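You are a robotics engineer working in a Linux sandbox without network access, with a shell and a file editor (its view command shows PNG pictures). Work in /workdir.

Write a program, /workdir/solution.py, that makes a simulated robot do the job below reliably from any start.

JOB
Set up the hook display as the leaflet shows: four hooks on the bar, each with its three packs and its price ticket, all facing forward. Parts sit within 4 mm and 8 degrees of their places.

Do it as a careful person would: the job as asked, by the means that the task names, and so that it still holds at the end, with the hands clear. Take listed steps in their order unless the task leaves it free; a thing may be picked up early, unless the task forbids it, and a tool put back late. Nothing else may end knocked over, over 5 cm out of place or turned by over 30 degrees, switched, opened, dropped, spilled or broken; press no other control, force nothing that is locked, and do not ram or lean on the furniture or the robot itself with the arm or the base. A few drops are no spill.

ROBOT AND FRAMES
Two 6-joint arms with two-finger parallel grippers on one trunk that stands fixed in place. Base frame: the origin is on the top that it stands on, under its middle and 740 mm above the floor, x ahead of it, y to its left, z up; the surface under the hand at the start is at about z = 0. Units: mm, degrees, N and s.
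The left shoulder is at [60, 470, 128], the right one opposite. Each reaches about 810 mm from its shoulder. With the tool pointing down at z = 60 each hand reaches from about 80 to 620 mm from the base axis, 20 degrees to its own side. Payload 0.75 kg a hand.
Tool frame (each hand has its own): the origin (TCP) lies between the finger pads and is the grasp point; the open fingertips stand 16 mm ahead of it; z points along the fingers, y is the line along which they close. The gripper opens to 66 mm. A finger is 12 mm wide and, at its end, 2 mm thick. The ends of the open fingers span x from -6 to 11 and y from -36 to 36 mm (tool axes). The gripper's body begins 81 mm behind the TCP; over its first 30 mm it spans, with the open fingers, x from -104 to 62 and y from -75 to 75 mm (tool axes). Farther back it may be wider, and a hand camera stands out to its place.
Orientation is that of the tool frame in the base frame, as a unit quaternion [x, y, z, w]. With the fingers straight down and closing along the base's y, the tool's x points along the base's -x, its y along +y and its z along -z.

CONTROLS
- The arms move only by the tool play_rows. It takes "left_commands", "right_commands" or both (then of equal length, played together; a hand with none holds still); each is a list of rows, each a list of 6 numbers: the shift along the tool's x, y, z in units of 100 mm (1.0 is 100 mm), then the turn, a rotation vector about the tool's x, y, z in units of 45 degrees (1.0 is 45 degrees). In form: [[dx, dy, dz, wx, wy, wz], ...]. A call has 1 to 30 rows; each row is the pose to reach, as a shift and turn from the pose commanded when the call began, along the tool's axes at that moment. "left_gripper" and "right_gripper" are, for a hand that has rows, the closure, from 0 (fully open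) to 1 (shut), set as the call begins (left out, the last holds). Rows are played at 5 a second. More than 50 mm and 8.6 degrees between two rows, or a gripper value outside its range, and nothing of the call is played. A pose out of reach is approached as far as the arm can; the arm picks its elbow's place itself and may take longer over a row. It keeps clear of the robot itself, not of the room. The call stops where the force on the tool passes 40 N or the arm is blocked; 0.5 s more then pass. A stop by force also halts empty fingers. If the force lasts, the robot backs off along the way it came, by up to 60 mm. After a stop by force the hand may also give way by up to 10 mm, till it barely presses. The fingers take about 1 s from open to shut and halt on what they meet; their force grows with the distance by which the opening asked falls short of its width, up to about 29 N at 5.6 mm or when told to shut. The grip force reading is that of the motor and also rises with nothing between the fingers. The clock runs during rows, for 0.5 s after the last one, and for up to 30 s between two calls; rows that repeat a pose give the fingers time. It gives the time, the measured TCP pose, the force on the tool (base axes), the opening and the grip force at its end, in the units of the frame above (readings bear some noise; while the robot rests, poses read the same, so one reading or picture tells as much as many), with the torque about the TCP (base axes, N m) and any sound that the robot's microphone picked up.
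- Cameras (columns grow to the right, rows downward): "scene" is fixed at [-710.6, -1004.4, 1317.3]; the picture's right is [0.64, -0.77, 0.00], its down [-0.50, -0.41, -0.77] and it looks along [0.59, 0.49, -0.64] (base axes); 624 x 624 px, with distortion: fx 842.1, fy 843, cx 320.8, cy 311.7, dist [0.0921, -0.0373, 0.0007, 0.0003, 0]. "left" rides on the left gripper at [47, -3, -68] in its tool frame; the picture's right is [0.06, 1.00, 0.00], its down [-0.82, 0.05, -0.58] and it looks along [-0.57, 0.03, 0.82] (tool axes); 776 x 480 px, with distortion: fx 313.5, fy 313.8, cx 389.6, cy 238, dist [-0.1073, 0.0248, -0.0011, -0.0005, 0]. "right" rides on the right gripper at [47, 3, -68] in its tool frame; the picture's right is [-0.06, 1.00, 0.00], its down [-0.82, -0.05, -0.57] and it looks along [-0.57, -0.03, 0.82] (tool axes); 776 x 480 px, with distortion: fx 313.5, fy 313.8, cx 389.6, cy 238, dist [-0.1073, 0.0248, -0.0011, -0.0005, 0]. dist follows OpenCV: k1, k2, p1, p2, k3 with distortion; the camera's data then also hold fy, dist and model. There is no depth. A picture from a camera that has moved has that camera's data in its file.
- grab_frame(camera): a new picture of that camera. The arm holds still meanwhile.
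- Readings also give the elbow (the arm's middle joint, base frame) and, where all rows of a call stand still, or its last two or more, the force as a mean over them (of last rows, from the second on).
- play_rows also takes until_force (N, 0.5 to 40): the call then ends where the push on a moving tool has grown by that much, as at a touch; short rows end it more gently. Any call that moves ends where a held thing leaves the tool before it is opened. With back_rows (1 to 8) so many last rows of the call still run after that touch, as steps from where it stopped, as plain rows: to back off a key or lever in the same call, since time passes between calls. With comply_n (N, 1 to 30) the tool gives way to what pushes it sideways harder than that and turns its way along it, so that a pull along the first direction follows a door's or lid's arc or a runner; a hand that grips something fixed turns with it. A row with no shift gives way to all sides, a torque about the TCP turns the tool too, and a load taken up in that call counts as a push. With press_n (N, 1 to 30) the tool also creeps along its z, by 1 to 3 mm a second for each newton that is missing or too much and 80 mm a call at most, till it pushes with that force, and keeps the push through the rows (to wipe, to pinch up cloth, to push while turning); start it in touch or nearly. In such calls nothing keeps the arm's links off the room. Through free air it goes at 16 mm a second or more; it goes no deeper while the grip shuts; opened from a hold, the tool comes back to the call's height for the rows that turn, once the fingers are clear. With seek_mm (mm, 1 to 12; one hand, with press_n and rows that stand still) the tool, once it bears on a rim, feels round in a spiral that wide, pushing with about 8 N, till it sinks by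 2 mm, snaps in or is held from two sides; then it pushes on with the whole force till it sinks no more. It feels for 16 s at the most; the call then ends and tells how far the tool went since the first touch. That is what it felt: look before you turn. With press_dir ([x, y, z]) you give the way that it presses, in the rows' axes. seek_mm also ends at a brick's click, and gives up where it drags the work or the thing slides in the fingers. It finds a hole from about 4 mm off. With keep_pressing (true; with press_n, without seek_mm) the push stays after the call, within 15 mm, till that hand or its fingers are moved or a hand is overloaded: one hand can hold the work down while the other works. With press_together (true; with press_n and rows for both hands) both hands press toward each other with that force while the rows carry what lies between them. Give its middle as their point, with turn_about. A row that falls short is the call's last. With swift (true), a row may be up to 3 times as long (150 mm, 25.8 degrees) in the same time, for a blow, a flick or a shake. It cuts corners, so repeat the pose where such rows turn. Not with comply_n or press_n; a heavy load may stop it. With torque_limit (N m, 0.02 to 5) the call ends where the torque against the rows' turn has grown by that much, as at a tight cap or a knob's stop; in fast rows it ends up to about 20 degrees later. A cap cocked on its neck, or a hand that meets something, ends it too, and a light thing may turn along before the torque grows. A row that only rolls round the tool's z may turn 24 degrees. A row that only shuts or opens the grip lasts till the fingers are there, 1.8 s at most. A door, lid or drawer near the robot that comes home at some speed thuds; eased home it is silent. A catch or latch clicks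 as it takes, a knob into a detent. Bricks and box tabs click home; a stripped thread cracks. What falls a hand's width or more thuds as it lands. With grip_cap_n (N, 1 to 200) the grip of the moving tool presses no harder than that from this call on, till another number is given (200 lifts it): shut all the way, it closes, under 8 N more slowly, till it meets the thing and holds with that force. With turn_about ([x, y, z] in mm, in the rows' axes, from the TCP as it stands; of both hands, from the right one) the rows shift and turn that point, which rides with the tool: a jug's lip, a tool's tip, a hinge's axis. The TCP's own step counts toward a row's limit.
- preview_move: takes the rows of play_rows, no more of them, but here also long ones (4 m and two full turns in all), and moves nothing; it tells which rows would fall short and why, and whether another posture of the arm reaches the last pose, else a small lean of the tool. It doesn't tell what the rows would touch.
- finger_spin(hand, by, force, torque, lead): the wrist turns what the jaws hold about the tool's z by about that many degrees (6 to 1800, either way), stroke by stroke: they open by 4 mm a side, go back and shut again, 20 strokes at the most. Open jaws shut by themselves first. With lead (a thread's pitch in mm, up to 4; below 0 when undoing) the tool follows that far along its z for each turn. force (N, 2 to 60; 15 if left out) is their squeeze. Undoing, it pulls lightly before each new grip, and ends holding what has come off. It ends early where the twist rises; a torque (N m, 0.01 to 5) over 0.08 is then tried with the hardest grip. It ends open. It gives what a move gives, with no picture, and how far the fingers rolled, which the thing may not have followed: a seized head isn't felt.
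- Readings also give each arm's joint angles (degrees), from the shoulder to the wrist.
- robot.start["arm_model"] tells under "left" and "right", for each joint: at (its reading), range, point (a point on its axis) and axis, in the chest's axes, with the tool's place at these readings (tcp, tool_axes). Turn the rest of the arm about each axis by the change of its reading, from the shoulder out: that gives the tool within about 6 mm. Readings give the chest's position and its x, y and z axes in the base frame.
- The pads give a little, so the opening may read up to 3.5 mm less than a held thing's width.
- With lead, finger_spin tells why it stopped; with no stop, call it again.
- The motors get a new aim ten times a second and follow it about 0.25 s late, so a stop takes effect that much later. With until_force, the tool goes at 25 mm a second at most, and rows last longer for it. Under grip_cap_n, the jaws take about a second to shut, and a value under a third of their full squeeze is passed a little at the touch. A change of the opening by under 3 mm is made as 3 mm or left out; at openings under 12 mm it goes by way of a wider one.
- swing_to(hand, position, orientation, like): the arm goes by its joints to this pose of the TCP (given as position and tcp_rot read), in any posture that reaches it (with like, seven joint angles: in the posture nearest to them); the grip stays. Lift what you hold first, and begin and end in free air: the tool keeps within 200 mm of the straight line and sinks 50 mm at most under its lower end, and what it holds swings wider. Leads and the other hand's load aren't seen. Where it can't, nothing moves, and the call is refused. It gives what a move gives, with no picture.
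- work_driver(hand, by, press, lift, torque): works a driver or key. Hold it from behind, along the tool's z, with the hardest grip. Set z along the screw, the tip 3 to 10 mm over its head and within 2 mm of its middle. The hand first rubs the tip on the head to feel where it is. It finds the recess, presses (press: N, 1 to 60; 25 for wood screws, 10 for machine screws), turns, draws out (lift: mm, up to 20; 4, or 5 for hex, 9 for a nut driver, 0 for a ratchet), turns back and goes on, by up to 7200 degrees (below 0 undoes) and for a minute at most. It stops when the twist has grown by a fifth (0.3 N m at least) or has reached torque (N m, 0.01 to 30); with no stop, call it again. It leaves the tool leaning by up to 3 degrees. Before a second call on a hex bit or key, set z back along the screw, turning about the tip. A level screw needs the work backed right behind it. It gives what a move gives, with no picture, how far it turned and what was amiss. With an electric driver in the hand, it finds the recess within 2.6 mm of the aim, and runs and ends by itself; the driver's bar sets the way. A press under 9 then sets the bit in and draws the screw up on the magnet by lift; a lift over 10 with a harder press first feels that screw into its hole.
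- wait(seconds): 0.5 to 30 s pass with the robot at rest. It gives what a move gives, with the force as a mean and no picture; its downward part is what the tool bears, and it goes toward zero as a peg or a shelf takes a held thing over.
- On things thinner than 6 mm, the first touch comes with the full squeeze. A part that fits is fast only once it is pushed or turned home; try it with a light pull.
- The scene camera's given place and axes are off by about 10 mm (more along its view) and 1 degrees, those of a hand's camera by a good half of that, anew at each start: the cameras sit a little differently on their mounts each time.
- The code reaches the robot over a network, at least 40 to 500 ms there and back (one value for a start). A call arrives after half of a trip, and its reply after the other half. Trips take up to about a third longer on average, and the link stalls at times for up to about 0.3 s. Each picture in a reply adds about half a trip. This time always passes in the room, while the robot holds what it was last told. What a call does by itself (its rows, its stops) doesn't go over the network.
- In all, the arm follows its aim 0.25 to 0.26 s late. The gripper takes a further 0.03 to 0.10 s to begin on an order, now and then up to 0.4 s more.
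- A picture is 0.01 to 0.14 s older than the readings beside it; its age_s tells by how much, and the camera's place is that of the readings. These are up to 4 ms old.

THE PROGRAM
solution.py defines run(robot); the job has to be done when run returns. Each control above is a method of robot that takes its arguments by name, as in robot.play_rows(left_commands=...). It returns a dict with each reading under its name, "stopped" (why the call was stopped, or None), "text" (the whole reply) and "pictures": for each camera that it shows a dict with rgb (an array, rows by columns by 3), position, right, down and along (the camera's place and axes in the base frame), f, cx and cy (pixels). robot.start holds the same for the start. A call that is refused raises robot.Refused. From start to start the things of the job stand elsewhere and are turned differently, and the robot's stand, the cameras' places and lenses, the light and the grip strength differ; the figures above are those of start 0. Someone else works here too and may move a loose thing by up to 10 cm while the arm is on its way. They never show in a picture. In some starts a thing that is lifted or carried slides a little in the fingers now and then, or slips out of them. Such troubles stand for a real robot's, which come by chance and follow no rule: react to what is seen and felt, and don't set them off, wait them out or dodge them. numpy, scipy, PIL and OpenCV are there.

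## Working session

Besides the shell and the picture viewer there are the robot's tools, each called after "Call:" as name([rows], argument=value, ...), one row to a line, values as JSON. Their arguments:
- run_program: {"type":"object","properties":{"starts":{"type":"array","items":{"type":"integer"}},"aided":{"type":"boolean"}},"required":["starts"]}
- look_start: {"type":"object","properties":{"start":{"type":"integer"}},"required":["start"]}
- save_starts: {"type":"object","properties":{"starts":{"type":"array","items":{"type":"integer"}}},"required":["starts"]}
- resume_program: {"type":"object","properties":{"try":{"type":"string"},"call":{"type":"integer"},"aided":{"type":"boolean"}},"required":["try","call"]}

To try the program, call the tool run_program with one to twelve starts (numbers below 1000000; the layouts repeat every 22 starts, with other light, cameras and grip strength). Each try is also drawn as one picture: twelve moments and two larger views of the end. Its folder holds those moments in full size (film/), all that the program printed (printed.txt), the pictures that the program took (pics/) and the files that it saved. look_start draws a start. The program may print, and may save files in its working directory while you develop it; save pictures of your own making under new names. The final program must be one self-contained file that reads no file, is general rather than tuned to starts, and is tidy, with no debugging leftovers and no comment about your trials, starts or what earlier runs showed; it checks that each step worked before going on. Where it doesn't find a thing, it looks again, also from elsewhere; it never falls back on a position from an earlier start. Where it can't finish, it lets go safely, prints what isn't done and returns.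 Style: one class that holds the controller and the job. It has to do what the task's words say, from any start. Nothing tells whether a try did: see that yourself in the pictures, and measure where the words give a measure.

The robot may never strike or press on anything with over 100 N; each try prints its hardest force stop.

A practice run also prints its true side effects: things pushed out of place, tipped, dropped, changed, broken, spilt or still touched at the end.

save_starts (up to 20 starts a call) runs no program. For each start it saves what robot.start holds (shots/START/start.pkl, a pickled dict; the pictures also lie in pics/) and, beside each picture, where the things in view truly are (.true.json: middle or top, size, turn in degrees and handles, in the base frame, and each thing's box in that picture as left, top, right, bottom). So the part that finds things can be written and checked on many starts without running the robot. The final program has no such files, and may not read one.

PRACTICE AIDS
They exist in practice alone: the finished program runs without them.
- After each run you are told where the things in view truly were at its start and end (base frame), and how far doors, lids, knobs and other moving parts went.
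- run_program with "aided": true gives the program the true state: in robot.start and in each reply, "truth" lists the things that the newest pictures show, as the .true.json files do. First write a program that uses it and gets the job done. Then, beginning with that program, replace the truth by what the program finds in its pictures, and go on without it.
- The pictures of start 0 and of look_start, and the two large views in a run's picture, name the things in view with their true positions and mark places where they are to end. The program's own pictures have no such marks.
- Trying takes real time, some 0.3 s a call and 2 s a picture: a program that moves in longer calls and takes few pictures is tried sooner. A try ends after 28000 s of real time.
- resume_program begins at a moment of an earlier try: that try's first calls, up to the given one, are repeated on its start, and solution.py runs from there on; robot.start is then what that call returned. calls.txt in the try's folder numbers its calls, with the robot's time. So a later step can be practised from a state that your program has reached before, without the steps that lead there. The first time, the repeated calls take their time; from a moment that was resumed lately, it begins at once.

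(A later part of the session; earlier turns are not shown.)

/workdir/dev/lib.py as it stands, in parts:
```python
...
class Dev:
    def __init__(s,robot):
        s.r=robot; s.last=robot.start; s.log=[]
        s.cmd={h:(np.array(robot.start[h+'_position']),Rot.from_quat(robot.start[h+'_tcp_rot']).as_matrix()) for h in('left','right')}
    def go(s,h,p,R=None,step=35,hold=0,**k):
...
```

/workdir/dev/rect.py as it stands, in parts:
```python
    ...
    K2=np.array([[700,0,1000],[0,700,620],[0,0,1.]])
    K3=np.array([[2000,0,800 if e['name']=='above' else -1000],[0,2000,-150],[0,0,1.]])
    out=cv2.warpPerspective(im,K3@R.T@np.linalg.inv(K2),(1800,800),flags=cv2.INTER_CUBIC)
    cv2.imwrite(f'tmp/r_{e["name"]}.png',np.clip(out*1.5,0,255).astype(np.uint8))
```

View /workdir/tmp/a.png

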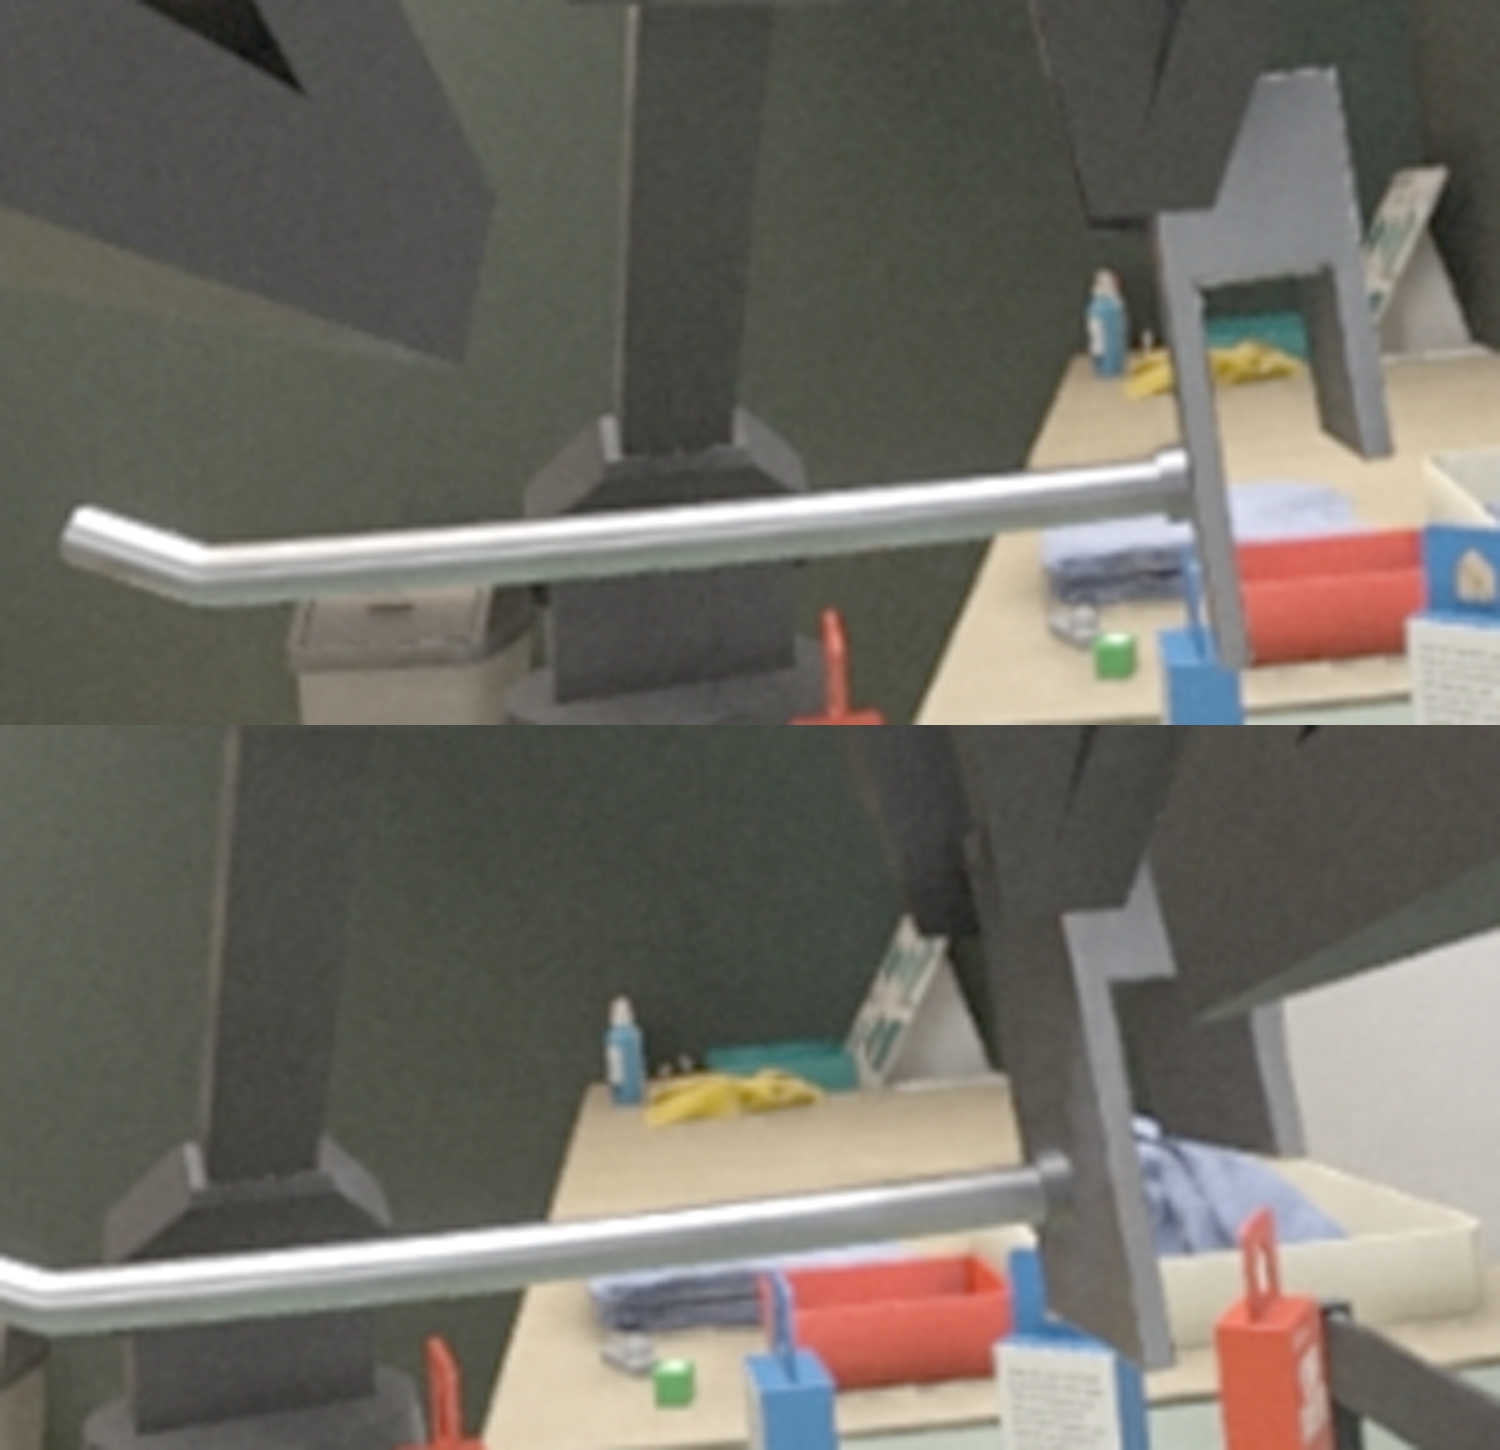

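```bash
cd /workdir; mkdir -p src; cat > src/a_geometry.py <<'E'
"""Sets up the hook display: four hooks on the bar, three packs on each, and the price tickets.

Units are mm, degrees and N. A pose is a 4 x 4 matrix. The frame of every part is the one it has
on the finished display: x away from the robot, y to the left, z up.
"""
import itertools

import cv2
import numpy as np
from scipy.spatial.transform import Rotation

X, Y, Z = np.eye(3)


# ---------------------------------------------------------------------------------------- poses

def unit(v):
    return v / (np.linalg.norm(v, axis=-1, keepdims=True) + 1e-12)


def turn(vector):
    """Rotation matrix of a rotation vector in degrees."""
    return cv2.Rodrigues(np.radians(np.asarray(vector, float)))[0]


def turn_of(matrix):
    """Rotation vector of a rotation matrix, in degrees."""
    return Rotation.from_matrix(matrix[:3, :3]).as_rotvec(degrees=True)


def pose(place=(0, 0, 0), rotation=None):
    out = np.eye(4)
    out[:3, 3] = place
    if rotation is not None:
        out[:3, :3] = rotation
    return out


def inverse(p):
    return pose(-p[:3, :3].T @ p[:3, 3], p[:3, :3].T)


def apply(p, points):
    return np.asarray(points, float) @ p[:3, :3].T + p[:3, 3]


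def shifted(p, by):
    return pose(p[:3, 3] + by, p[:3, :3])


def nudged(p, step, pivot):
    """The pose shifted by step[:3] and turned by step[3:] about a pivot, all in outer axes."""
    rotation = turn(step[3:])
    return pose(rotation @ (p[:3, 3] - pivot) + pivot + step[:3], rotation @ p[:3, :3])


def difference(a, b, point=(0, 0, 0)):
    """Shift of a point that rides on the pose, and turn, that lead from b to a."""
    return np.r_[apply(a, point) - apply(b, point), turn_of(a[:3, :3] @ b[:3, :3].T)]


def between(a, b, share):
    step = difference(b, a) * share
    return nudged(a, step, a[:3, 3])


def angle(u, v):
    return np.degrees(np.arccos(np.clip(np.dot(unit(u), unit(v)), -1, 1)))


def wrap(degrees):
    return (degrees + 180) % 360 - 180


def bearing(v):
    return np.degrees(np.arctan2(v[1], v[0]))


def pointing(heading, tilt=0.0):
    """Tool axes with the camera looking toward a heading and the fingers leaning that way."""
    return turn(Z * heading) @ turn(Y * -tilt) @ np.diag([-1.0, 1.0, -1.0])


# --------------------------------------------------------------------------------------- shapes

class Solid:
    """A convex solid between two polygons whose corners match."""

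    def __init__(self, lower, upper, rounded=False):
        lower, upper = np.array(lower, float), np.array(upper, float)
        n = len(lower)
        self.corners = np.vstack([lower, upper])
        faces = [lower, upper] + [self.corners[[i, (i + 1) % n, (i + 1) % n + n, i + n]]
                                  for i in range(n)]
        planes = []
        for face in faces:
            normal = unit(np.cross(face, np.roll(face, -1, 0)).sum(0))
            normal *= np.sign(normal @ (face.mean(0) - self.corners.mean(0)))
            planes.append(np.r_[normal, -(face @ normal).max()])
        self.planes = np.array(planes)
        self.edges = []
        for i in range(n):
            j = (i + 1) % n
            self.edges += [(i, j, 0, 2 + i, False), (i + n, j + n, 1, 2 + i, False),
                           (j, j + n, 2 + i, 2 + j, rounded)]


def prism(outline, axis, low, high):
    """A polygon, given in the two other axes, drawn out along one axis."""
    outline = np.array(outline, float)
    return Solid(np.insert(outline, axis, low, 1), np.insert(outline, axis, high, 1))


def block(x, y, z):
    return prism([(x[0], y[0]), (x[1], y[0]), (x[1], y[1]), (x[0], y[1])], 2, *z)


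def rod(start, end, radius):
    start, end = np.array(start, float), np.array(end, float)
    along = unit(end - start)
    across = unit(np.cross(along, Y if abs(along[1]) < 0.9 else X))
    angles = (np.arange(12) + 0.5) * np.pi / 6
    ring = radius * (np.outer(np.cos(angles), across)
                     + np.outer(np.sin(angles), np.cross(along, across)))
    return Solid(start + ring, end + ring, rounded=True)


class Shape:
    """A union of solids, with points sampled along the edges that a camera can see."""

    def __init__(self, solids, spacing=1.0):
        self.solids, self.spacing = solids, spacing
        self.corners = np.vstack([s.corners for s in solids])
        self.low, self.high = self.corners.min(0), self.corners.max(0)
        self.middle = (self.low + self.high) / 2
        self.radius = np.linalg.norm(self.high - self.middle)
        most = max(len(s.planes) for s in solids)
        self.planes = np.array([np.vstack([s.planes] + [s.planes[:1]] * (most - len(s.planes)))
                                for s in solids], np.float32)
        rows = []
        for solid in solids:
            for i, j, one, other, rounded in solid.edges:
                a, b = solid.corners[i], solid.corners[j]
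                n = int(np.linalg.norm(b - a) / spacing + 0.63)
                if n:
                    fixed = np.r_[unit(b - a), solid.planes[one, :3], solid.planes[other, :3], rounded]
                    rows.append(np.c_[a + np.outer((np.arange(n) + 0.5) / n, b - a),
                                      np.tile(fixed, (n, 1))])
        rows = np.vstack(rows)
        self.points, self.along = rows[:, :3], rows[:, 3:6]
        self.sides, self.rounded = rows[:, 6:12].reshape(-1, 2, 3), rows[:, 12] > 0
        self.rank = np.arange(len(rows)) * 0.6180339887 % 1
        filled = np.zeros(len(rows))
        across = np.cross(self.along, self.sides[:, 0])
        for a in (np.arange(24) + 0.5) * np.pi / 12:
            filled += self.distance(self.points + 0.1 * (np.cos(a) * self.sides[:, 0]
                                                         + np.sin(a) * across)) < 0
        self.real = np.where(self.rounded, filled < 13, (filled != 12) & (filled < 24))

    def distance(self, points):
        """A lower bound of the distance from the shape; below zero inside it."""
        points = np.asarray(points, np.float32)
        return (self.planes[:, :, :3] @ points.T + self.planes[:, :, 3:]).max(1).min(0)

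    def hides(self, eye, points, margin):
        """Which points lie behind the shape, grown by a margin, as seen from the eye."""
        start = (self.planes[:, :, :3] @ eye.astype(np.float32) + self.planes[:, :, 3] - margin)[:, :, None]
        rate = self.planes[:, :, :3] @ (points - eye).astype(np.float32).T
        with np.errstate(divide='ignore', invalid='ignore'):
            at = -start / rate
        enter = np.where(rate < 0, at, 0).max(1)
        leave = np.where(rate >= 0, at, 1).min(1)
        return (np.maximum(enter, 0) < np.minimum(leave, 1)).any(0)
E
cat > src/c_vision.py <<'E'


# ------------------------------------------------------------------------------------- pictures

class Body:
    """A shape at a pose. With a spread (mm and degrees, base axes) a fit may move it."""

    def __init__(self, shape, at):
        self.shape, self.pose = shape, at
        self.pivot = shape.middle
        self.anchor, self.spread = at, None

    @property
    def middle(self):
        return apply(self.pose, self.shape.middle)

    def loosen(self, spread, anchor=None):
        self.anchor = self.pose if anchor is None else anchor
        self.spread = np.array(spread, float)
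        return self


class View:
    """A picture without distortion, turned upright, and the pose of the camera that took it."""

    maps = {}

    def __init__(self, picture, riding):
        sign = -1.0 if riding else 1.0
        height, width = picture['rgb'].shape[:2]
        self.size = np.array([int(width * 1.16), int(height * 1.1)] if riding else [width, height])
        self.f = picture['f']
        self.centre = (self.size - 1) / 2
        key = (picture['f'], picture['cx'], picture['cy'])
        if key not in View.maps:
            lens = np.array([[picture['f'], 0, picture['cx']],
                             [0, picture.get('fy', picture['f']), picture['cy']], [0, 0, 1]])
            plain = np.array([[sign * self.f, 0, self.centre[0]],
                              [0, sign * self.f, self.centre[1]], [0, 0, 1]])
            u, v = cv2.initUndistortRectifyMap(lens, np.array(picture.get('dist', np.zeros(5)), float),
                                               None, plain, tuple(self.size), cv2.CV_32FC1)
            View.maps[key] = u, v, (u > 2) & (u < width - 3) & (v > 2) & (v < height - 3)
        u, v, self.valid = View.maps[key]
        self.rgb = cv2.remap(np.ascontiguousarray(picture['rgb']), u, v, cv2.INTER_CUBIC,
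                             borderMode=cv2.BORDER_REPLICATE)
        axes = np.array([sign * np.array(picture['right']), sign * np.array(picture['down']),
                         picture['along']]).T
        self.pose = pose(picture['position'], Rotation.from_matrix(axes).as_matrix())
        self.pivot = np.zeros(3)
        self.anchor, self.spread = self.pose, None
        self.riders = []
        self._smooth = None

    loosen = Body.loosen

    @property
    def smooth(self):
        if self._smooth is None:
            self._smooth = cv2.GaussianBlur(self.rgb.astype(np.float32), (0, 0), 0.8)
        return self._smooth

    @property
    def eye(self):
        return self.pose[:3, 3]

    def project(self, points):
        """Pixels and depths of points."""
        local = (points - self.eye) @ self.pose[:3, :3]
        depth = local[..., 2]
        return local[..., :2] / np.maximum(depth, 1)[..., None] * self.f + self.centre, depth

    def rays(self, pixels):
        flat = (np.asarray(pixels, float) - self.centre) / self.f
        return np.concatenate([flat, np.ones(flat.shape[:-1] + (1,))], -1) @ self.pose[:3, :3].T

    def on_level(self, pixels, z):
        rays = self.rays(pixels)
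        return self.eye + rays * ((z - self.eye[2]) / np.minimum(rays[..., 2:], -1e-3))

    def read(self, image, pixels, outside=0):
        """The values of an image at the nearest pixels."""
        at = np.rint(np.clip(pixels, -1, self.size)).astype(int)
        inside = ((at >= 0) & (at < self.size)).all(-1)
        at = np.clip(at, 0, self.size - 1)
        return np.where(inside, image[at[..., 1], at[..., 0]], outside)

    def hidden(self, points, bodies, own=None):
        """Which points lie behind the bodies or behind what rides with the camera."""
        hidden = np.zeros(len(points), bool)
        rays = points - self.eye
        length = np.linalg.norm(rays, axis=1)
        rays = rays / length[:, None]
        placed = [(b.shape, b.pose, -0.15 if b is own else 0.4) for b in bodies]
        placed += [(shape, self.pose @ at, 0.8) for shape, at in self.riders]
        for shape, at, margin in placed:
            to = apply(at, shape.middle) - self.eye
            ahead = np.clip(rays @ to, 0, length)
            near = ~hidden & (to @ to - 2 * ahead * (rays @ to) + ahead ** 2 < (shape.radius + 1) ** 2)
            if near.any():
                back = inverse(at)
                hidden[near] = shape.hides(apply(back, self.eye), apply(back, points[near]), margin)
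        return hidden

    def edges(self, body, others=(), gap=3.0):
        """Indices of a body's edge samples in sight, about a gap of pixels apart, and which of
        them lie on its outline."""
        shape = body.shape
        eye = apply(inverse(body.pose), self.eye)
        index = np.flatnonzero(shape.real)
        to_eye = eye - shape.points[index]
        facing = np.einsum('nkj,nj->nk', shape.sides[index], to_eye) > 0
        outline = facing[:, 0] != facing[:, 1]
        keep = np.where(shape.rounded[index], outline, facing.any(1))
        index, outline = index[keep], outline[keep]
        points = apply(body.pose, shape.points[index])
        pixels, depth = self.project(points)
        ahead = self.project(points + shape.along[index] @ body.pose[:3, :3].T * shape.spacing)[0]
        keep = ((depth > 15) & (self.read(self.valid, pixels) > 0)
                & (shape.rank[index] * gap < np.linalg.norm(ahead - pixels, axis=1)))
        index, outline, points = index[keep], outline[keep], points[keep]
        keep = ~self.hidden(points, [body] + [b for b in others if b is not body], body)
        return index[keep], outline[keep]

    def trace(self, body, index):
        """Points, pixels and picture normals of edge samples."""
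        points = apply(body.pose, body.shape.points[index])
        pixels = self.project(points)[0]
        along = unit(self.project(points + body.shape.along[index] @ body.pose[:3, :3].T * 0.2)[0] - pixels)
        return points, pixels, np.c_[-along[:, 1], along[:, 0]]

    def search(self, pixels, normals, reach):
        """Offset along each normal to the likeliest edge within reach, and that edge's strength."""
        half = int(np.ceil(reach)) + 2
        steps = np.arange(-half, half + 1)
        line = pixels[:, None] + normals[:, None] * steps[:, None]
        along = np.c_[normals[:, 1], -normals[:, 0]][:, None] * 1.3
        strips = [cv2.remap(self.smooth, (line + k * along).astype(np.float32), None, cv2.INTER_LINEAR,
                            borderMode=cv2.BORDER_REPLICATE) for k in (-1, 0, 1)]
        mean = sum(strips) / 3
        across = np.linalg.norm(mean[:, 2:] - mean[:, :-2], axis=2) / 2
        askew = np.linalg.norm(strips[2] - strips[0], axis=2)[:, 1:-1] / 2.6
        slope = np.maximum(across - askew, 0) / (2.0 + 0.022 * mean[:, 1:-1].mean(2))
        peak = (across[:, 1:-1] >= across[:, :-2]) & (across[:, 1:-1] > across[:, 2:])
        strength = slope[:, 1:-1] ** 2 / (1 + slope[:, 1:-1] ** 2) * peak
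        best = (strength * (1 + 0.1 * np.log1p(slope[:, 1:-1]))
                * np.exp(-(steps[2:-2] / reach) ** 2)).argmax(1)
        rows = np.arange(len(pixels))
        before, top, after = (across[rows, best + k] for k in range(3))
        fine = np.clip((before - after) / np.minimum(2 * (before - 2 * top + after), -1e-6), -0.5, 0.5)
        return steps[2:-2][best] + fine, strength[rows, best]

    def support(self, body, others=(), within=1.5):
        """The share of a body's outline that lies on edges, and how many samples are in sight."""
        index, outline = self.edges(body, others)
        index = index[outline]
        if not len(index):
            return 0.0, 0
        offset, strength = self.search(*self.trace(body, index)[1:], 2.0)
        return float(np.mean((abs(offset) < within) * np.minimum(strength / 0.5, 1))), len(index)

    def silhouette(self, placed, grow=0):
        """Mask of the pixels that the given (shape, pose) pairs cover."""
        mask = np.zeros(self.size[::-1], np.uint8)
        for shape, at in placed:
            local = inverse(self.pose) @ at
            for solid in shape.solids:
                corners = apply(local, solid.corners)
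                front = corners[:, 2] > 8
                if not front.any():
                    continue
                if not front.all():
                    a, b = corners[front][:, None], corners[~front][None]
                    cut = a + (b - a) * ((a[..., 2:] - 8) / (a[..., 2:] - b[..., 2:]))
                    corners = np.vstack([corners[front], cut.reshape(-1, 3)])
                pixels = corners[:, :2] / corners[:, 2:] * self.f + self.centre
                cv2.fillConvexPoly(mask, cv2.convexHull((pixels * 8).astype(np.int32)), 1, shift=3)
        if grow:
            kernel = cv2.getStructuringElement(cv2.MORPH_ELLIPSE, (2 * abs(grow) + 1,) * 2)
            mask = cv2.dilate(mask, kernel) if grow > 0 else cv2.erode(mask, kernel)
        return mask > 0


def fit(views, bodies, others=(), reaches=(8, 5, 3, 2, 2), gap=3.0):
    """Moves the loosened views and bodies till the bodies' edges lie on those in the pictures."""
    loose = [item for item in (*views, *bodies) if item.spread is not None]
    slot = {id(item): slice(6 * k, 6 * k + 6) for k, item in enumerate(loose)}
    everything = list(bodies) + [b for b in others if b not in bodies]
    normal_matrix = np.zeros((6 * len(loose),) * 2)
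    for reach in reaches:
        matches = []
        for view, body in itertools.product(views, bodies):
            if view.spread is None and body.spread is None:
                continue
            index, outline = view.edges(body, everything, gap)
            if len(index) > 3:
                _, pixels, normals = view.trace(body, index)
                offset, strength = view.search(pixels, normals, reach)
                matches.append((view, body, body.shape.points[index], normals,
                                (pixels * normals).sum(1) + offset, strength * np.where(outline, 1, 0.7)))
        for scale in (0.6 * reach, 0.4 * reach, 0.3 * reach):
            normal_matrix = np.zeros((6 * len(loose),) * 2)
            pull = np.zeros(6 * len(loose))
            for item in loose:
                k = slot[id(item)]
                normal_matrix[k, k] = np.diag(item.spread ** -2.0)
                pull[k] = difference(item.anchor, item.pose, item.pivot) / item.spread ** 2
            for view, body, local, normals, found, strength in matches:
                points = apply(body.pose, local)
                pixels, depth = view.project(points)
                miss = found - (pixels * normals).sum(1)
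                weight = strength / (1 + (miss / scale) ** 2) ** 2 / (0.6 * reach) ** 2
                lean = -((pixels - view.centre) * normals).sum(1) / view.f
                slope = np.c_[normals, lean] @ view.pose[:3, :3].T * (view.f / np.maximum(depth, 10))[:, None]
                rows = [(slot[id(item)], sign * np.c_[slope, np.radians(
                            np.cross(points - apply(item.pose, item.pivot), slope))])
                        for item, sign in ((view, -1), (body, 1)) if item.spread is not None]
                for k, a in rows:
                    pull[k] += a.T @ (weight * miss)
                    for j, b in rows:
                        normal_matrix[k, j] += a.T @ (weight[:, None] * b)
            step = np.linalg.solve(normal_matrix, pull)
            for item in loose:
                item.pose = nudged(item.pose, step[slot[id(item)]], apply(item.pose, item.pivot))
    doubt = np.linalg.inv(normal_matrix)
    for item in loose:
        item.doubt = doubt[slot[id(item)], slot[id(item)]]
E
cat > dev/build.sh <<'E'
#!/bin/bash
cd /workdir; cat src/*.py > core.py
E
chmod +x dev/build.sh; dev/build.sh
cat > dev/cal.py <<'E'
import sys; sys.path.insert(0,'/workdir')
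from core import *
import pickle
def draw(view,bodies,others=(),im=None,s=1,gain=1.0):
    if im is None:
        im=np.clip(255*(view.rgb[:,:,::-1]/255.)**(1/gain),0,255).astype(np.uint8)
        im=cv2.resize(im,None,fx=s,fy=s,interpolation=cv2.INTER_CUBIC)
    for b in bodies:
        idx,out=view.edges(b,list(bodies)+list(others),3)
        if not len(idx): continue
        _,px,n=view.trace(b,idx); off,st=view.search(px,n,2.)
        for p,o,t in zip(px,off,st):
            c=(0,255,0) if abs(o)<1.2 and t>.3 else (255,0,255)
            q=((p+.5)*s-.5)
            if s>1.5: cv2.circle(im,(int(round(q[0])),int(round(q[1]))),1,c,-1)
            else: im[int(round(q[1])):int(round(q[1]))+2,int(round(q[0])):int(round(q[0]))+1]=c
    return im
def grid(ims,cols):
    h=max(i.shape[0] for i in ims); w=max(i.shape[1] for i in ims)
    ims=[cv2.copyMakeBorder(i,0,h-i.shape[0],0,w-i.shape[1],cv2.BORDER_CONSTANT) for i in ims]
    while len(ims)%cols: ims.append(ims[0]*0)
    return np.vstack([np.hstack(ims[i:i+cols]) for i in range(0,len(ims),cols)])
def tcp(st,h): return pose(st[h+'_position'],Rotation.from_quat(st[h+'_tcp_rot']).as_matrix())
def shapefit(make,P,free,sets,reaches,prior=3.):
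    """make(P)->dict name->Shape. sets: list of (view,[ (name,Body) ],others). Joint GN on params, loose views and loose bodies."""
    P0=dict(P)
    for reach in reaches:
        S=make(P); dS=[]
        for k in free:
            Q=dict(P);Q[k]+=1e-3; S2=make(Q)
            dS.append({n:((S2[n].points-S[n].points)/1e-3 if S2[n].points.shape==S[n].points.shape else S[n].points*0) for n in S})
        loose=[]
        for v,bs,ot in sets:
            for n,b in bs: b.shape=S[n]
            for it in [v]+[b for n,b in bs]:
                if it.spread is not None and not any(it is l for l in loose): loose.append(it)
        slot={id(it):slice(len(free)+6*k,len(free)+6*k+6) for k,it in enumerate(loose)}
        N=len(free)+6*len(loose);H=np.zeros((N,N));g=np.zeros(N)
        for i,k in enumerate(free): H[i,i]=prior**-2; g[i]=(P0[k]-P[k])/prior**2
        for it in loose:
            k=slot[id(it)];H[k,k]=np.diag(it.spread**-2.);g[k]=difference(it.anchor,it.pose,it.pivot)/it.spread**2
        tot=[]
        for v,bs,ot in sets:
            for n,b in bs:
                idx,out=v.edges(b,[x for _,x in bs]+list(ot),2)
                if len(idx)<3: continue
                pts,px,nr=v.trace(b,idx);off,st=v.search(px,nr,reach);dep=v.project(pts)[1]
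                w=st/(1+(off/(.4*reach))**2)**2/(.5*reach)**2; tot+=list(off[st>.5])
                sl=np.c_[nr,-((px-v.centre)*nr).sum(1)/v.f]@v.pose[:3,:3].T*(v.f/dep)[:,None]
                rows=[(slot[id(it)],sg*np.c_[sl,np.radians(np.cross(pts-apply(it.pose,it.pivot),sl))]) for it,sg in((v,-1),(b,1)) if it.spread is not None]
                if free: rows.append((slice(0,len(free)),np.array([(d[n][idx]@b.pose[:3,:3].T*sl).sum(1) for d in dS]).T))
                for k,a in rows:
                    g[k]+=a.T@(w*off)
                    for j,c in rows: H[k,j]+=a.T@(w[:,None]*c)
        x=np.linalg.solve(H,g)
        for i,k in enumerate(free): P[k]+=x[i]
        for it in loose: it.pose=nudged(it.pose,x[slot[id(it)]],apply(it.pose,it.pivot))
    sd=np.sqrt(np.diag(np.linalg.inv(H)))
    print('med',np.median(np.abs(tot)).round(2),', '.join(f'{k}={P[k]:.2f}({sd[i]:.2f})' for i,k in enumerate(free)))
    S=make(P)
    for v,bs,ot in sets:
        for n,b in bs: b.shape=S[n]
E
cat > dev/fing.py <<'E'
from cal import *
import glob
L=pickle.load(open('runs/006_start0/log.pkl','rb'))
from scipy.optimize import least_squares
for e in L[:10]:
    h=e['hand'];v=View(e['pic'],True);M=inverse(tcp(e['state'],h))@v.pose
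    print(e['name'],e['state'][h+'_gripper_width'],M[:3,3].round(2),turn_of(M).round(2))
ims=[]
for e in [L[0],L[2],L[5],L[7]]:
    v=View(e['pic'],True); im=(255*(v.rgb[:,:,::-1]/255.)**.45).astype(np.uint8)
    ims.append(im)
cv2.imwrite('tmp/a.png',grid(ims,2))
E
python3 dev/fing.py
```

```text
fing_left_0 65.9 [ 46.27  -3.9  -68.96] [ 26.84 -28.37 -90.27]
fing_left_0.25 50.0 [ 45.72  -3.92 -68.68] [ 26.8  -28.49 -90.21]
fing_left_0.5 32.9 [ 45.84  -4.28 -68.78] [ 26.88 -28.34 -90.2 ]
fing_left_0.75 17.0 [ 46.22  -4.1  -68.76] [ 26.83 -28.4  -90.31]
fing_left_1 0.0 [ 46.09  -4.1  -68.38] [ 26.92 -28.36 -90.3 ]
fing_right_0 65.9 [ 46.81   1.6  -69.39] [ 28.11 -26.37 -83.62]
fing_right_0.25 50.0 [ 46.83   1.82 -69.61] [ 28.17 -26.28 -83.68]
fing_right_0.5 32.9 [ 46.88   1.97 -69.58] [ 28.2  -26.22 -83.66]
fing_right_0.75 17.0 [ 46.88   1.85 -69.58] [ 28.08 -26.32 -83.62]
fing_right_1 0.0 [ 46.88   1.69 -69.59] [ 28.02 -26.38 -83.67]
```

View /workdir/tmp/a.png

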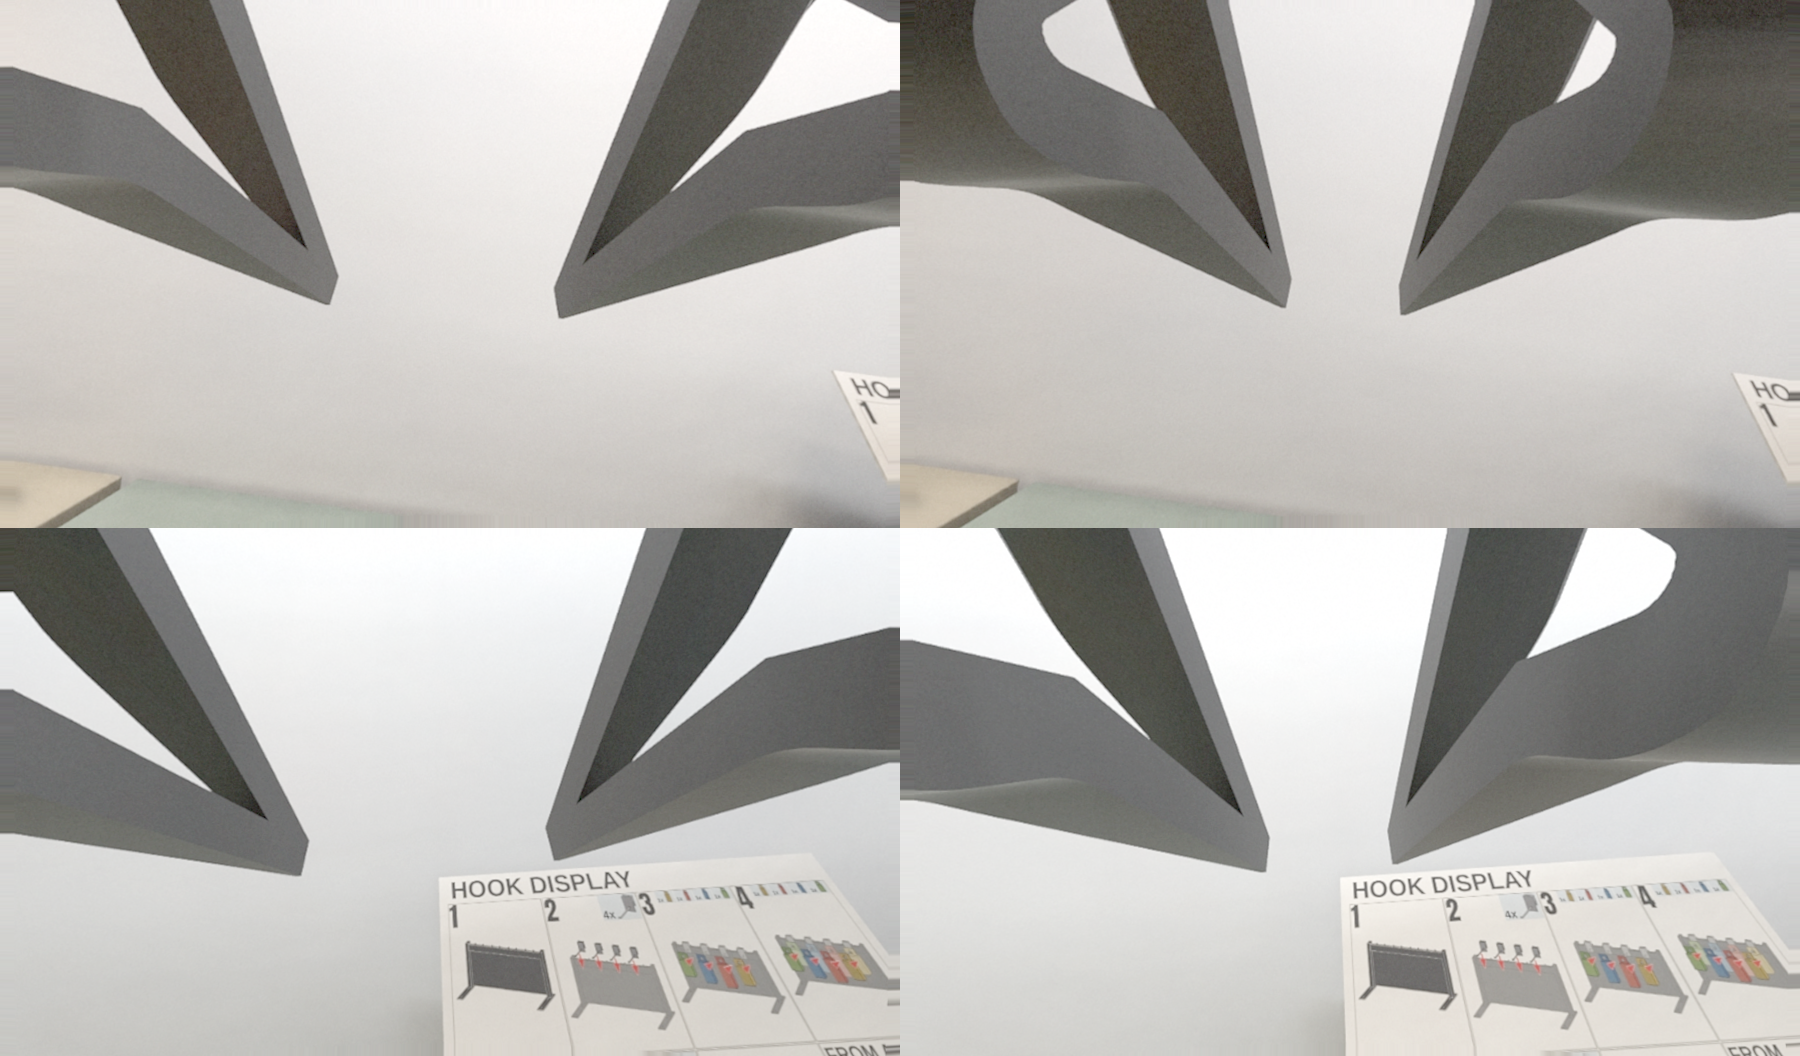

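```bash
cd /workdir; python3 - <<'E'
s=open('dev/cal.py').read()
s=s.replace("""            for n,b in bs:
                idx,out""","""            for n,b in bs: b.shape=S[n]
            for n,b in bs:
                idx,out""")
open('dev/cal.py','w').write(s)
E
cat > dev/fing.py <<'E'
from cal import *
L=pickle.load(open('runs/006_start0/log.pkl','rb'))
ZR=-20
def finger(P,w):
    out=[]
    for s in(1,-1):
        lo=[(P['xa'],0,P['zt']),(P['xb'],0,P['zt']),(P['xb'],P['t0'],P['zt']),(P['xa'],P['t0'],P['zt'])]
        hi=[(P['Xa'],P['ya'],ZR),(P['Xb'],P['yb'],ZR),(P['Xc'],P['T'],ZR),(P['Xa'],P['T'],ZR)]
        f=lambda q:[(x,s*(y+w/2+P['dw']),z) for x,y,z in q]
        out.append(Solid(f(lo),f(hi)))
    sh=Shape(out,.5)
    sh.real&=(sh.points[:,2]>ZR+1)
    return sh
P=dict(xa=-5,xb=5,zt=16,t0=1.5,Xa=-14,Xb=14,Xc=14,ya=0,yb=0,T=14,dw=0)
sets=[];W={}
for s in range(24):
    st=pickle.load(open(f'shots/{s}/start.pkl','rb'))
    for h in('left','right'):
        v=View(st['pictures'][h],True); v.pose=inverse(tcp(st,h))@v.pose; v.name=(s,h)
        if s<4: print(s,h,v.pose[:3,3].round(1),turn_of(v.pose).round(1),v.f,st['pictures'][h]['cx'],st[h+'_gripper_width'])
        b=Body(finger(P,66),np.eye(4)); b.pivot=v.eye; b.loosen([3,3,3,.4,.4,.4])
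        sets.append((v,[(66,b)],[])); W[66]=66
        if s==0:
            for e in L[:10]:
                if e['hand']==h and e['name'][-2:]!='_1':
                    v2=View(e['pic'],True); v2.pose=v.pose; w=e['state'][h+'_gripper_width']; W[w]=w; v2.name=e['name']
                    sets.append((v2,[(w,b)],[]))
make=lambda P:{w:finger(P,w) for w in W}
shapefit(make,P,[],sets,[30,30,20,20,12])
shapefit(make,P,[k for k in P if k!='t0'],sets,[16,12,12,8,8,5,5,3,3,2,2,2])
shapefit(make,P,[k for k in P],sets,[3,2,2,2])
D=np.array([difference(bs[0][1].pose,np.eye(4),v.eye) for v,bs,_ in sets if type(v.name)==tuple])
print(D.mean(0).round(2),D.std(0).round(2)); print(D[:12].round(1))
S=make(P);ims=[]
for v,bs,_ in sets[1:5:2]+sets[6:9:2]+sets[12:16]:
    bs[0][1].shape=S[bs[0][0]]
    ims.append(draw(v,[bs[0][1]],gain=2)[60:400,50:850])
cv2.imwrite('tmp/a.png',grid(ims,2))
E
time python3 dev/fing.py
```

```text
0 left [ 46.2  -3.9 -68.6] [ 26.9 -28.4 -90.2] 313.5 389.6 65.9
0 right [ 46.8   1.5 -69.3] [ 28.1 -26.3 -83.5] 313.5 389.6 65.9
1 left [ 46.   -4.1 -68.6] [ 26.9 -28.5 -90.2] 313.5 389.6 66.0
1 right [ 46.5   1.8 -69.3] [ 28.2 -26.4 -83.6] 313.5 389.6 66.0
2 left [ 46.   -4.3 -68.8] [ 26.8 -28.6 -90.3] 313.5 389.6 66.0
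2 right [ 46.6   1.3 -69.6] [ 28.  -26.5 -83.7] 313.5 389.6 66.0
3 left [ 46.1  -3.9 -68.6] [ 26.9 -28.5 -90.1] 313.5 389.6 66.0
3 right [ 46.9   1.6 -69.5] [ 28.1 -26.6 -83.7] 313.5 389.6 66.0
med 1.97 
med 0.13 xa=-3.44(0.42), xb=6.55(0.42), zt=16.01(0.44), Xa=-16.11(0.45), Xb=13.45(0.43), Xc=13.65(0.43), ya=3.44(0.08), yb=3.79(0.11), T=17.57(0.29), dw=-0.01(0.04)
med 0.12 xa=-3.42(0.42), xb=6.57(0.42), zt=16.02(0.44), t0=1.50(0.06), Xa=-16.14(0.45), Xb=13.45(0.43), Xc=13.66(0.43), ya=3.47(0.08), yb=3.83(0.11), T=17.64(0.29), dw=-0.01(0.04)
[ 0.01 -0.55  0.   -0.01  0.    0.13] [2.79 2.17 4.84 0.24 0.34 0.42]
[[-0.5  0.4 -2.8 -0.1 -0.2  0.1]
 [ 1.8  1.1 -5.  -0.2  0.1  0.6]
 [-0.4  2.1 -5.7 -0.   0.8  0.2]
 [-1.5 -1.4  1.  -0.   0.   0.2]
 [ 3.9  1.4 -4.1  0.2 -0.5  0.2]
 [-6.   0.5  3.5 -0.  -0.1  0. ]
 [-2.1  0.4 -5.3 -0.   0.3  0.5]
 [ 0.4 -2.5  4.1  0.2  0.2 -0.1]
 [-4.1  2.7  5.8  0.1  0.1  0.3]
 [-2.8 -3.2 -0.3  0.1  0.5 -0. ]
 [ 1.  -1.1 -1.   0.4  0.1  1.4]
 [-0.2 -3.  12.3 -0.   0.7 -0.3]]
real	0m6.604s
user	0m6.591s
sys	0m0.604s
```

View /workdir/tmp/a.png

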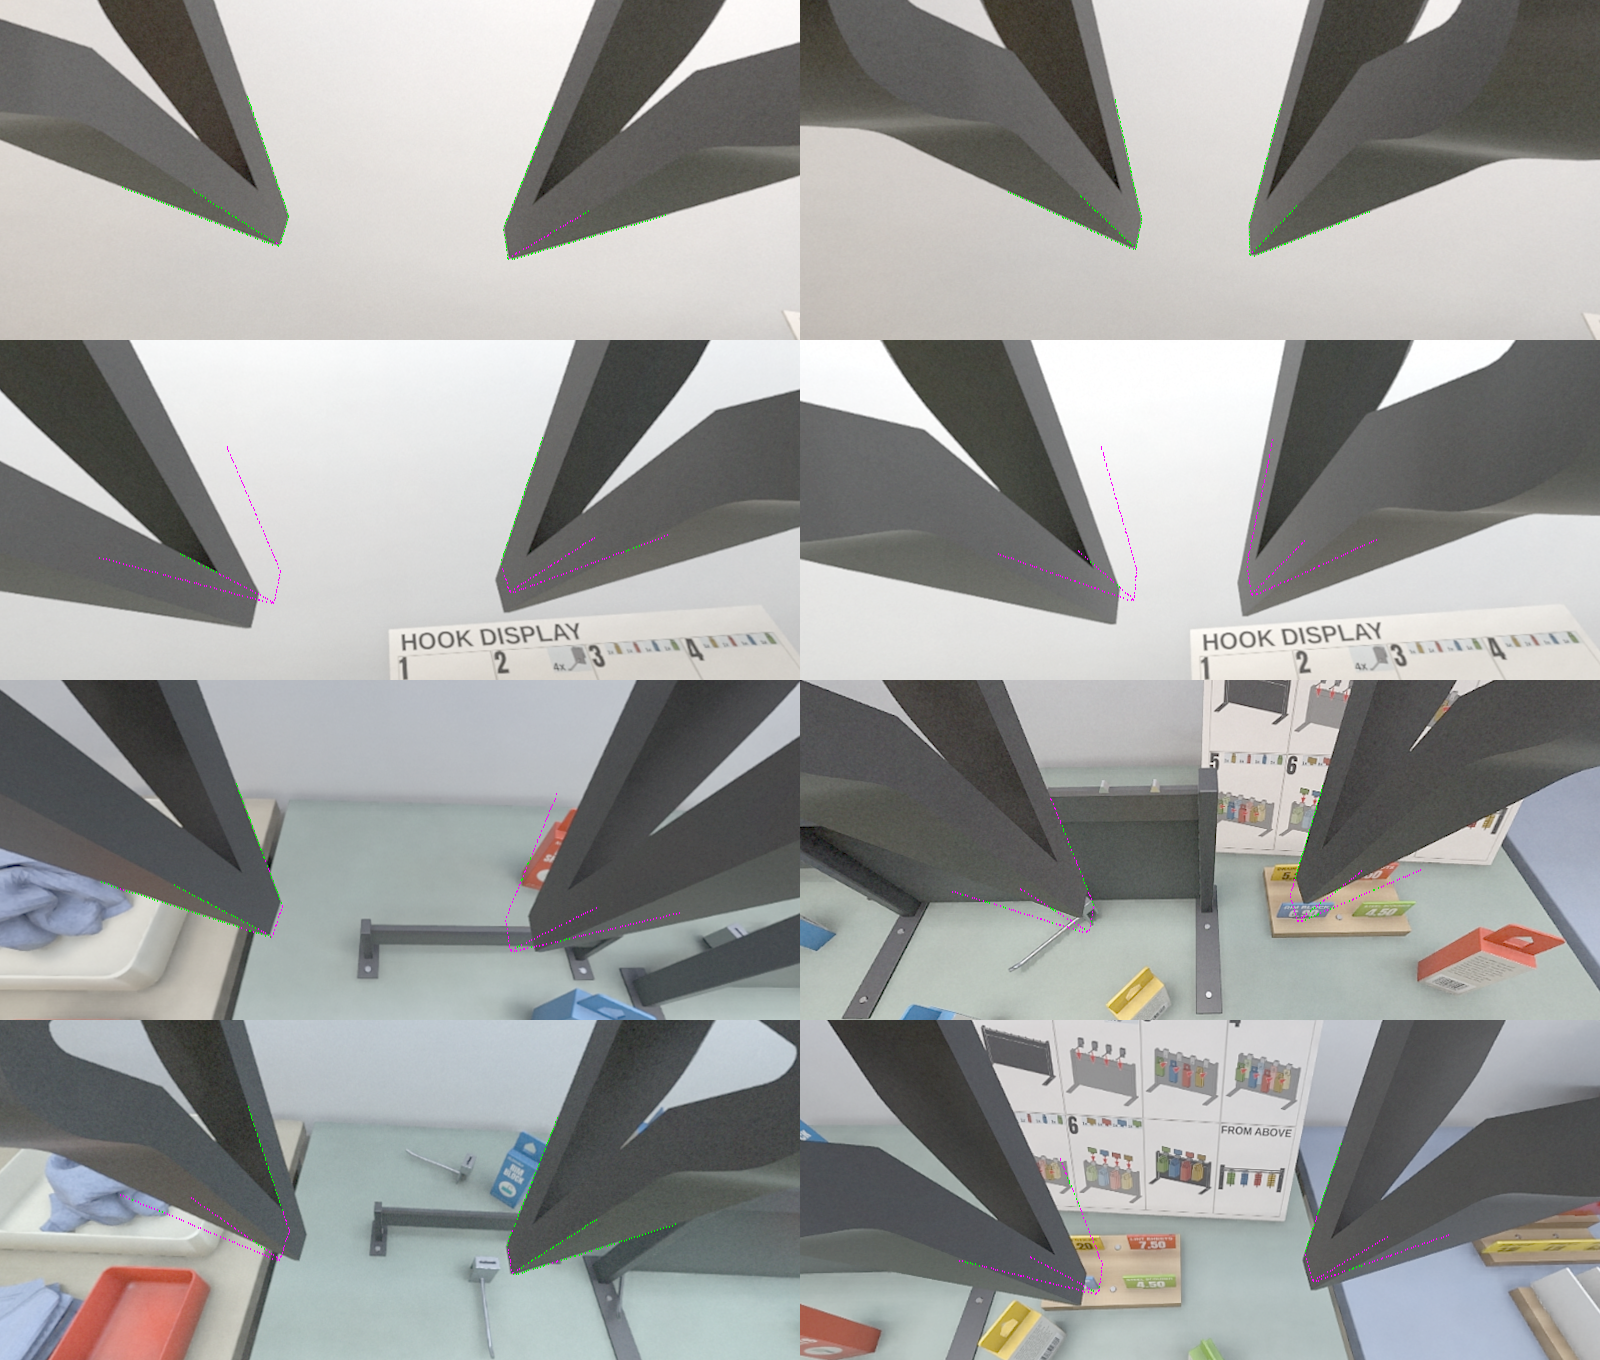

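```bash
cd /workdir; python3 - <<'E'
s=open('src/c_vision.py').read()
old=s[s.index("    def trace(self, body, index):"):s.index("    def search(self")]
new='''    def trace(self, body, index):
        """Points, pixels and outward picture normals of edge samples."""
        shape, rotation = body.shape, body.pose[:3, :3]
        points = apply(body.pose, shape.points[index])
        across = np.cross(points - self.eye, shape.along[index] @ rotation.T)
        across *= np.where((across * (shape.sides[index].sum(1) @ rotation.T)).sum(1) < 0, -1, 1)[:, None]
        return points, self.project(points)[0], unit(across @ self.pose[:3, :2])

    def rim(self, body, others=(), gap=3.0):
        """The same for the samples in sight on a body's outline."""
        index, outline = self.edges(body, others, gap)
        return self.trace(body, index[outline])

'''
s=s.replace(old,new)
s=s.replace('''        index, outline = self.edges(body, others)
        index = index[outline]
        if not len(index):
            return 0.0, 0
        offset, strength = self.search(*self.trace(body, index)[1:], 2.0)
        return float(np.mean((abs(offset) < within) * np.minimum(strength / 0.5, 1))), len(index)''','''        _, pixels, normals = self.rim(body, others)
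        if not len(pixels):
            return 0.0, 0
        offset, strength = self.search(pixels, normals, 2.0)
        return float(np.mean((abs(offset) < within) * np.minimum(strength / 0.5, 1))), len(pixels)''')
open('src/c_vision.py','w').write(s)
s=open('dev/fing.py').read()
s=s.replace("P=dict(xa=-5,xb=5,zt=16,t0=1.5,Xa=-14,Xb=14,Xc=14,ya=0,yb=0,T=14,dw=0)","""P=dict(xa=-3.4,xb=6.6,zt=16,t0=1.5,Xa=-16.1,Xb=13.5,Xc=13.6,ya=3.5,yb=3.8,T=17.6,dw=0)
def coarse(v,b):
    pts,px,n=v.rim(b,gap=6)
    g=np.log(cv2.GaussianBlur(v.rgb.astype(np.float32).mean(2),(0,0),1.2)+10)
    r=np.arange(-16,16.1,1.)
    sh=np.array(list(itertools.product(r,r,r[::2])))@v.pose[:3,:3].T
    q=v.project(pts[None]+sh[:,None])[0]
    sc=(np.clip(v.read(g,q+3*n)-v.read(g,q-3*n),-.5,.6)-np.clip(v.read(g,q-4*n)-np.log(60),0,1)).mean(1)
    b.pose=shifted(b.pose,sh[sc.argmax()])
""")
s=s.replace("b.loosen([3,3,3,.4,.4,.4])","b.loosen([5,5,5,.5,.5,.5]); coarse(v,b)")
s=s.replace("[30,30,20,20,12]","[4,4,3]").replace("[16,12,12,8,8,5,5,3,3,2,2,2]","[4,3,3,2,2,2]")
s=s.replace("print(D[:12].round(1))","print(D[:6].round(1)); print(sorted(round(v.support(bs[0][1])[0],2) for v,bs,_ in sets))").replace("if s<4: print","if 0: print").replace("cv2.imwrite('tmp/a.png',grid(ims,2))","cv2.imwrite('tmp/a.png',grid(ims[2:],2))")
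open('dev/fing.py','w').write(s)
E
dev/build.sh; time python3 dev/fing.py
```

```text
med 0.15 
med 0.11 xa=-2.50(0.64), xb=7.52(0.64), zt=14.52(0.70), Xa=-14.82(0.69), Xb=13.98(0.65), Xc=14.32(0.65), ya=3.37(0.09), yb=3.84(0.12), T=16.89(0.35), dw=-0.01(0.03)
med 0.11 xa=-2.31(0.64), xb=7.71(0.64), zt=14.43(0.70), t0=1.53(0.05), Xa=-14.58(0.69), Xb=14.15(0.65), Xc=14.50(0.65), ya=3.36(0.09), yb=3.85(0.12), T=16.83(0.35), dw=-0.01(0.03)
[ 0.06 -1.59 -0.01 -0.    0.01  0.12] [4.52 4.07 6.81 0.32 0.34 0.38]
[[ -1.6   0.5  -1.2  -0.   -0.2   0.1]
 [  8.4   4.2  -5.   -0.3  -0.2  -0.1]
 [ -1.5   2.3  -4.1   0.    0.8   0.2]
 [  3.3  -4.3   1.5   0.    0.1   0.1]
 [  6.2  -1.1 -10.8   0.5  -0.4   0.5]
 [ -8.2  -0.1  -2.8   0.   -0.1  -0.4]]
[0.01, 0.01, 0.01, 0.02, 0.03, 0.07, 0.09, 0.09, 0.61, 0.63, 0.64, 0.66, 0.69, 0.7, 0.75, 0.77, 0.81, 0.82, 0.83, 0.83, 0.83, 0.84, 0.85, 0.86, 0.87, 0.87, 0.87, 0.87, 0.88, 0.89, 0.89, 0.9, 0.9, 0.91, 0.91, 0.92, 0.92, 0.94, 0.95, 0.95, 0.95, 0.96, 0.97, 0.97, 0.97, 0.97, 0.98, 0.98, 0.99, 0.99, 1.0, 1.0, 1.0, 1.0, 1.0, 1.0]
real	0m19.337s
user	0m18.516s
sys	0m1.504s
```

```bash
cd /workdir
sed -i "s/K3=np.array(\[\[2000,0,800 if e\['name'\]=='above' else -1000\],\[0,2000,-150\]/K3=np.array([[2000,0,930 if e['name']=='above' else -900],[0,2000,-20]/; s/(1800,800)/(1800,700)/" dev/rect.py; python3 dev/rect.py; python3 - <<'E'
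import cv2,numpy as np
a=cv2.imread('tmp/r_above.png')[:260];b=cv2.imread('tmp/r_done.png')[:700,:900]
b=cv2.copyMakeBorder(b,0,0,0,900,cv2.BORDER_CONSTANT)
cv2.imwrite('tmp/a.png',np.vstack([a,b]))
E
```

```text
[ 1.14425639  4.2818715  -0.7465334 ]
[ 1.33384043  3.45681153 -0.11686847]
```

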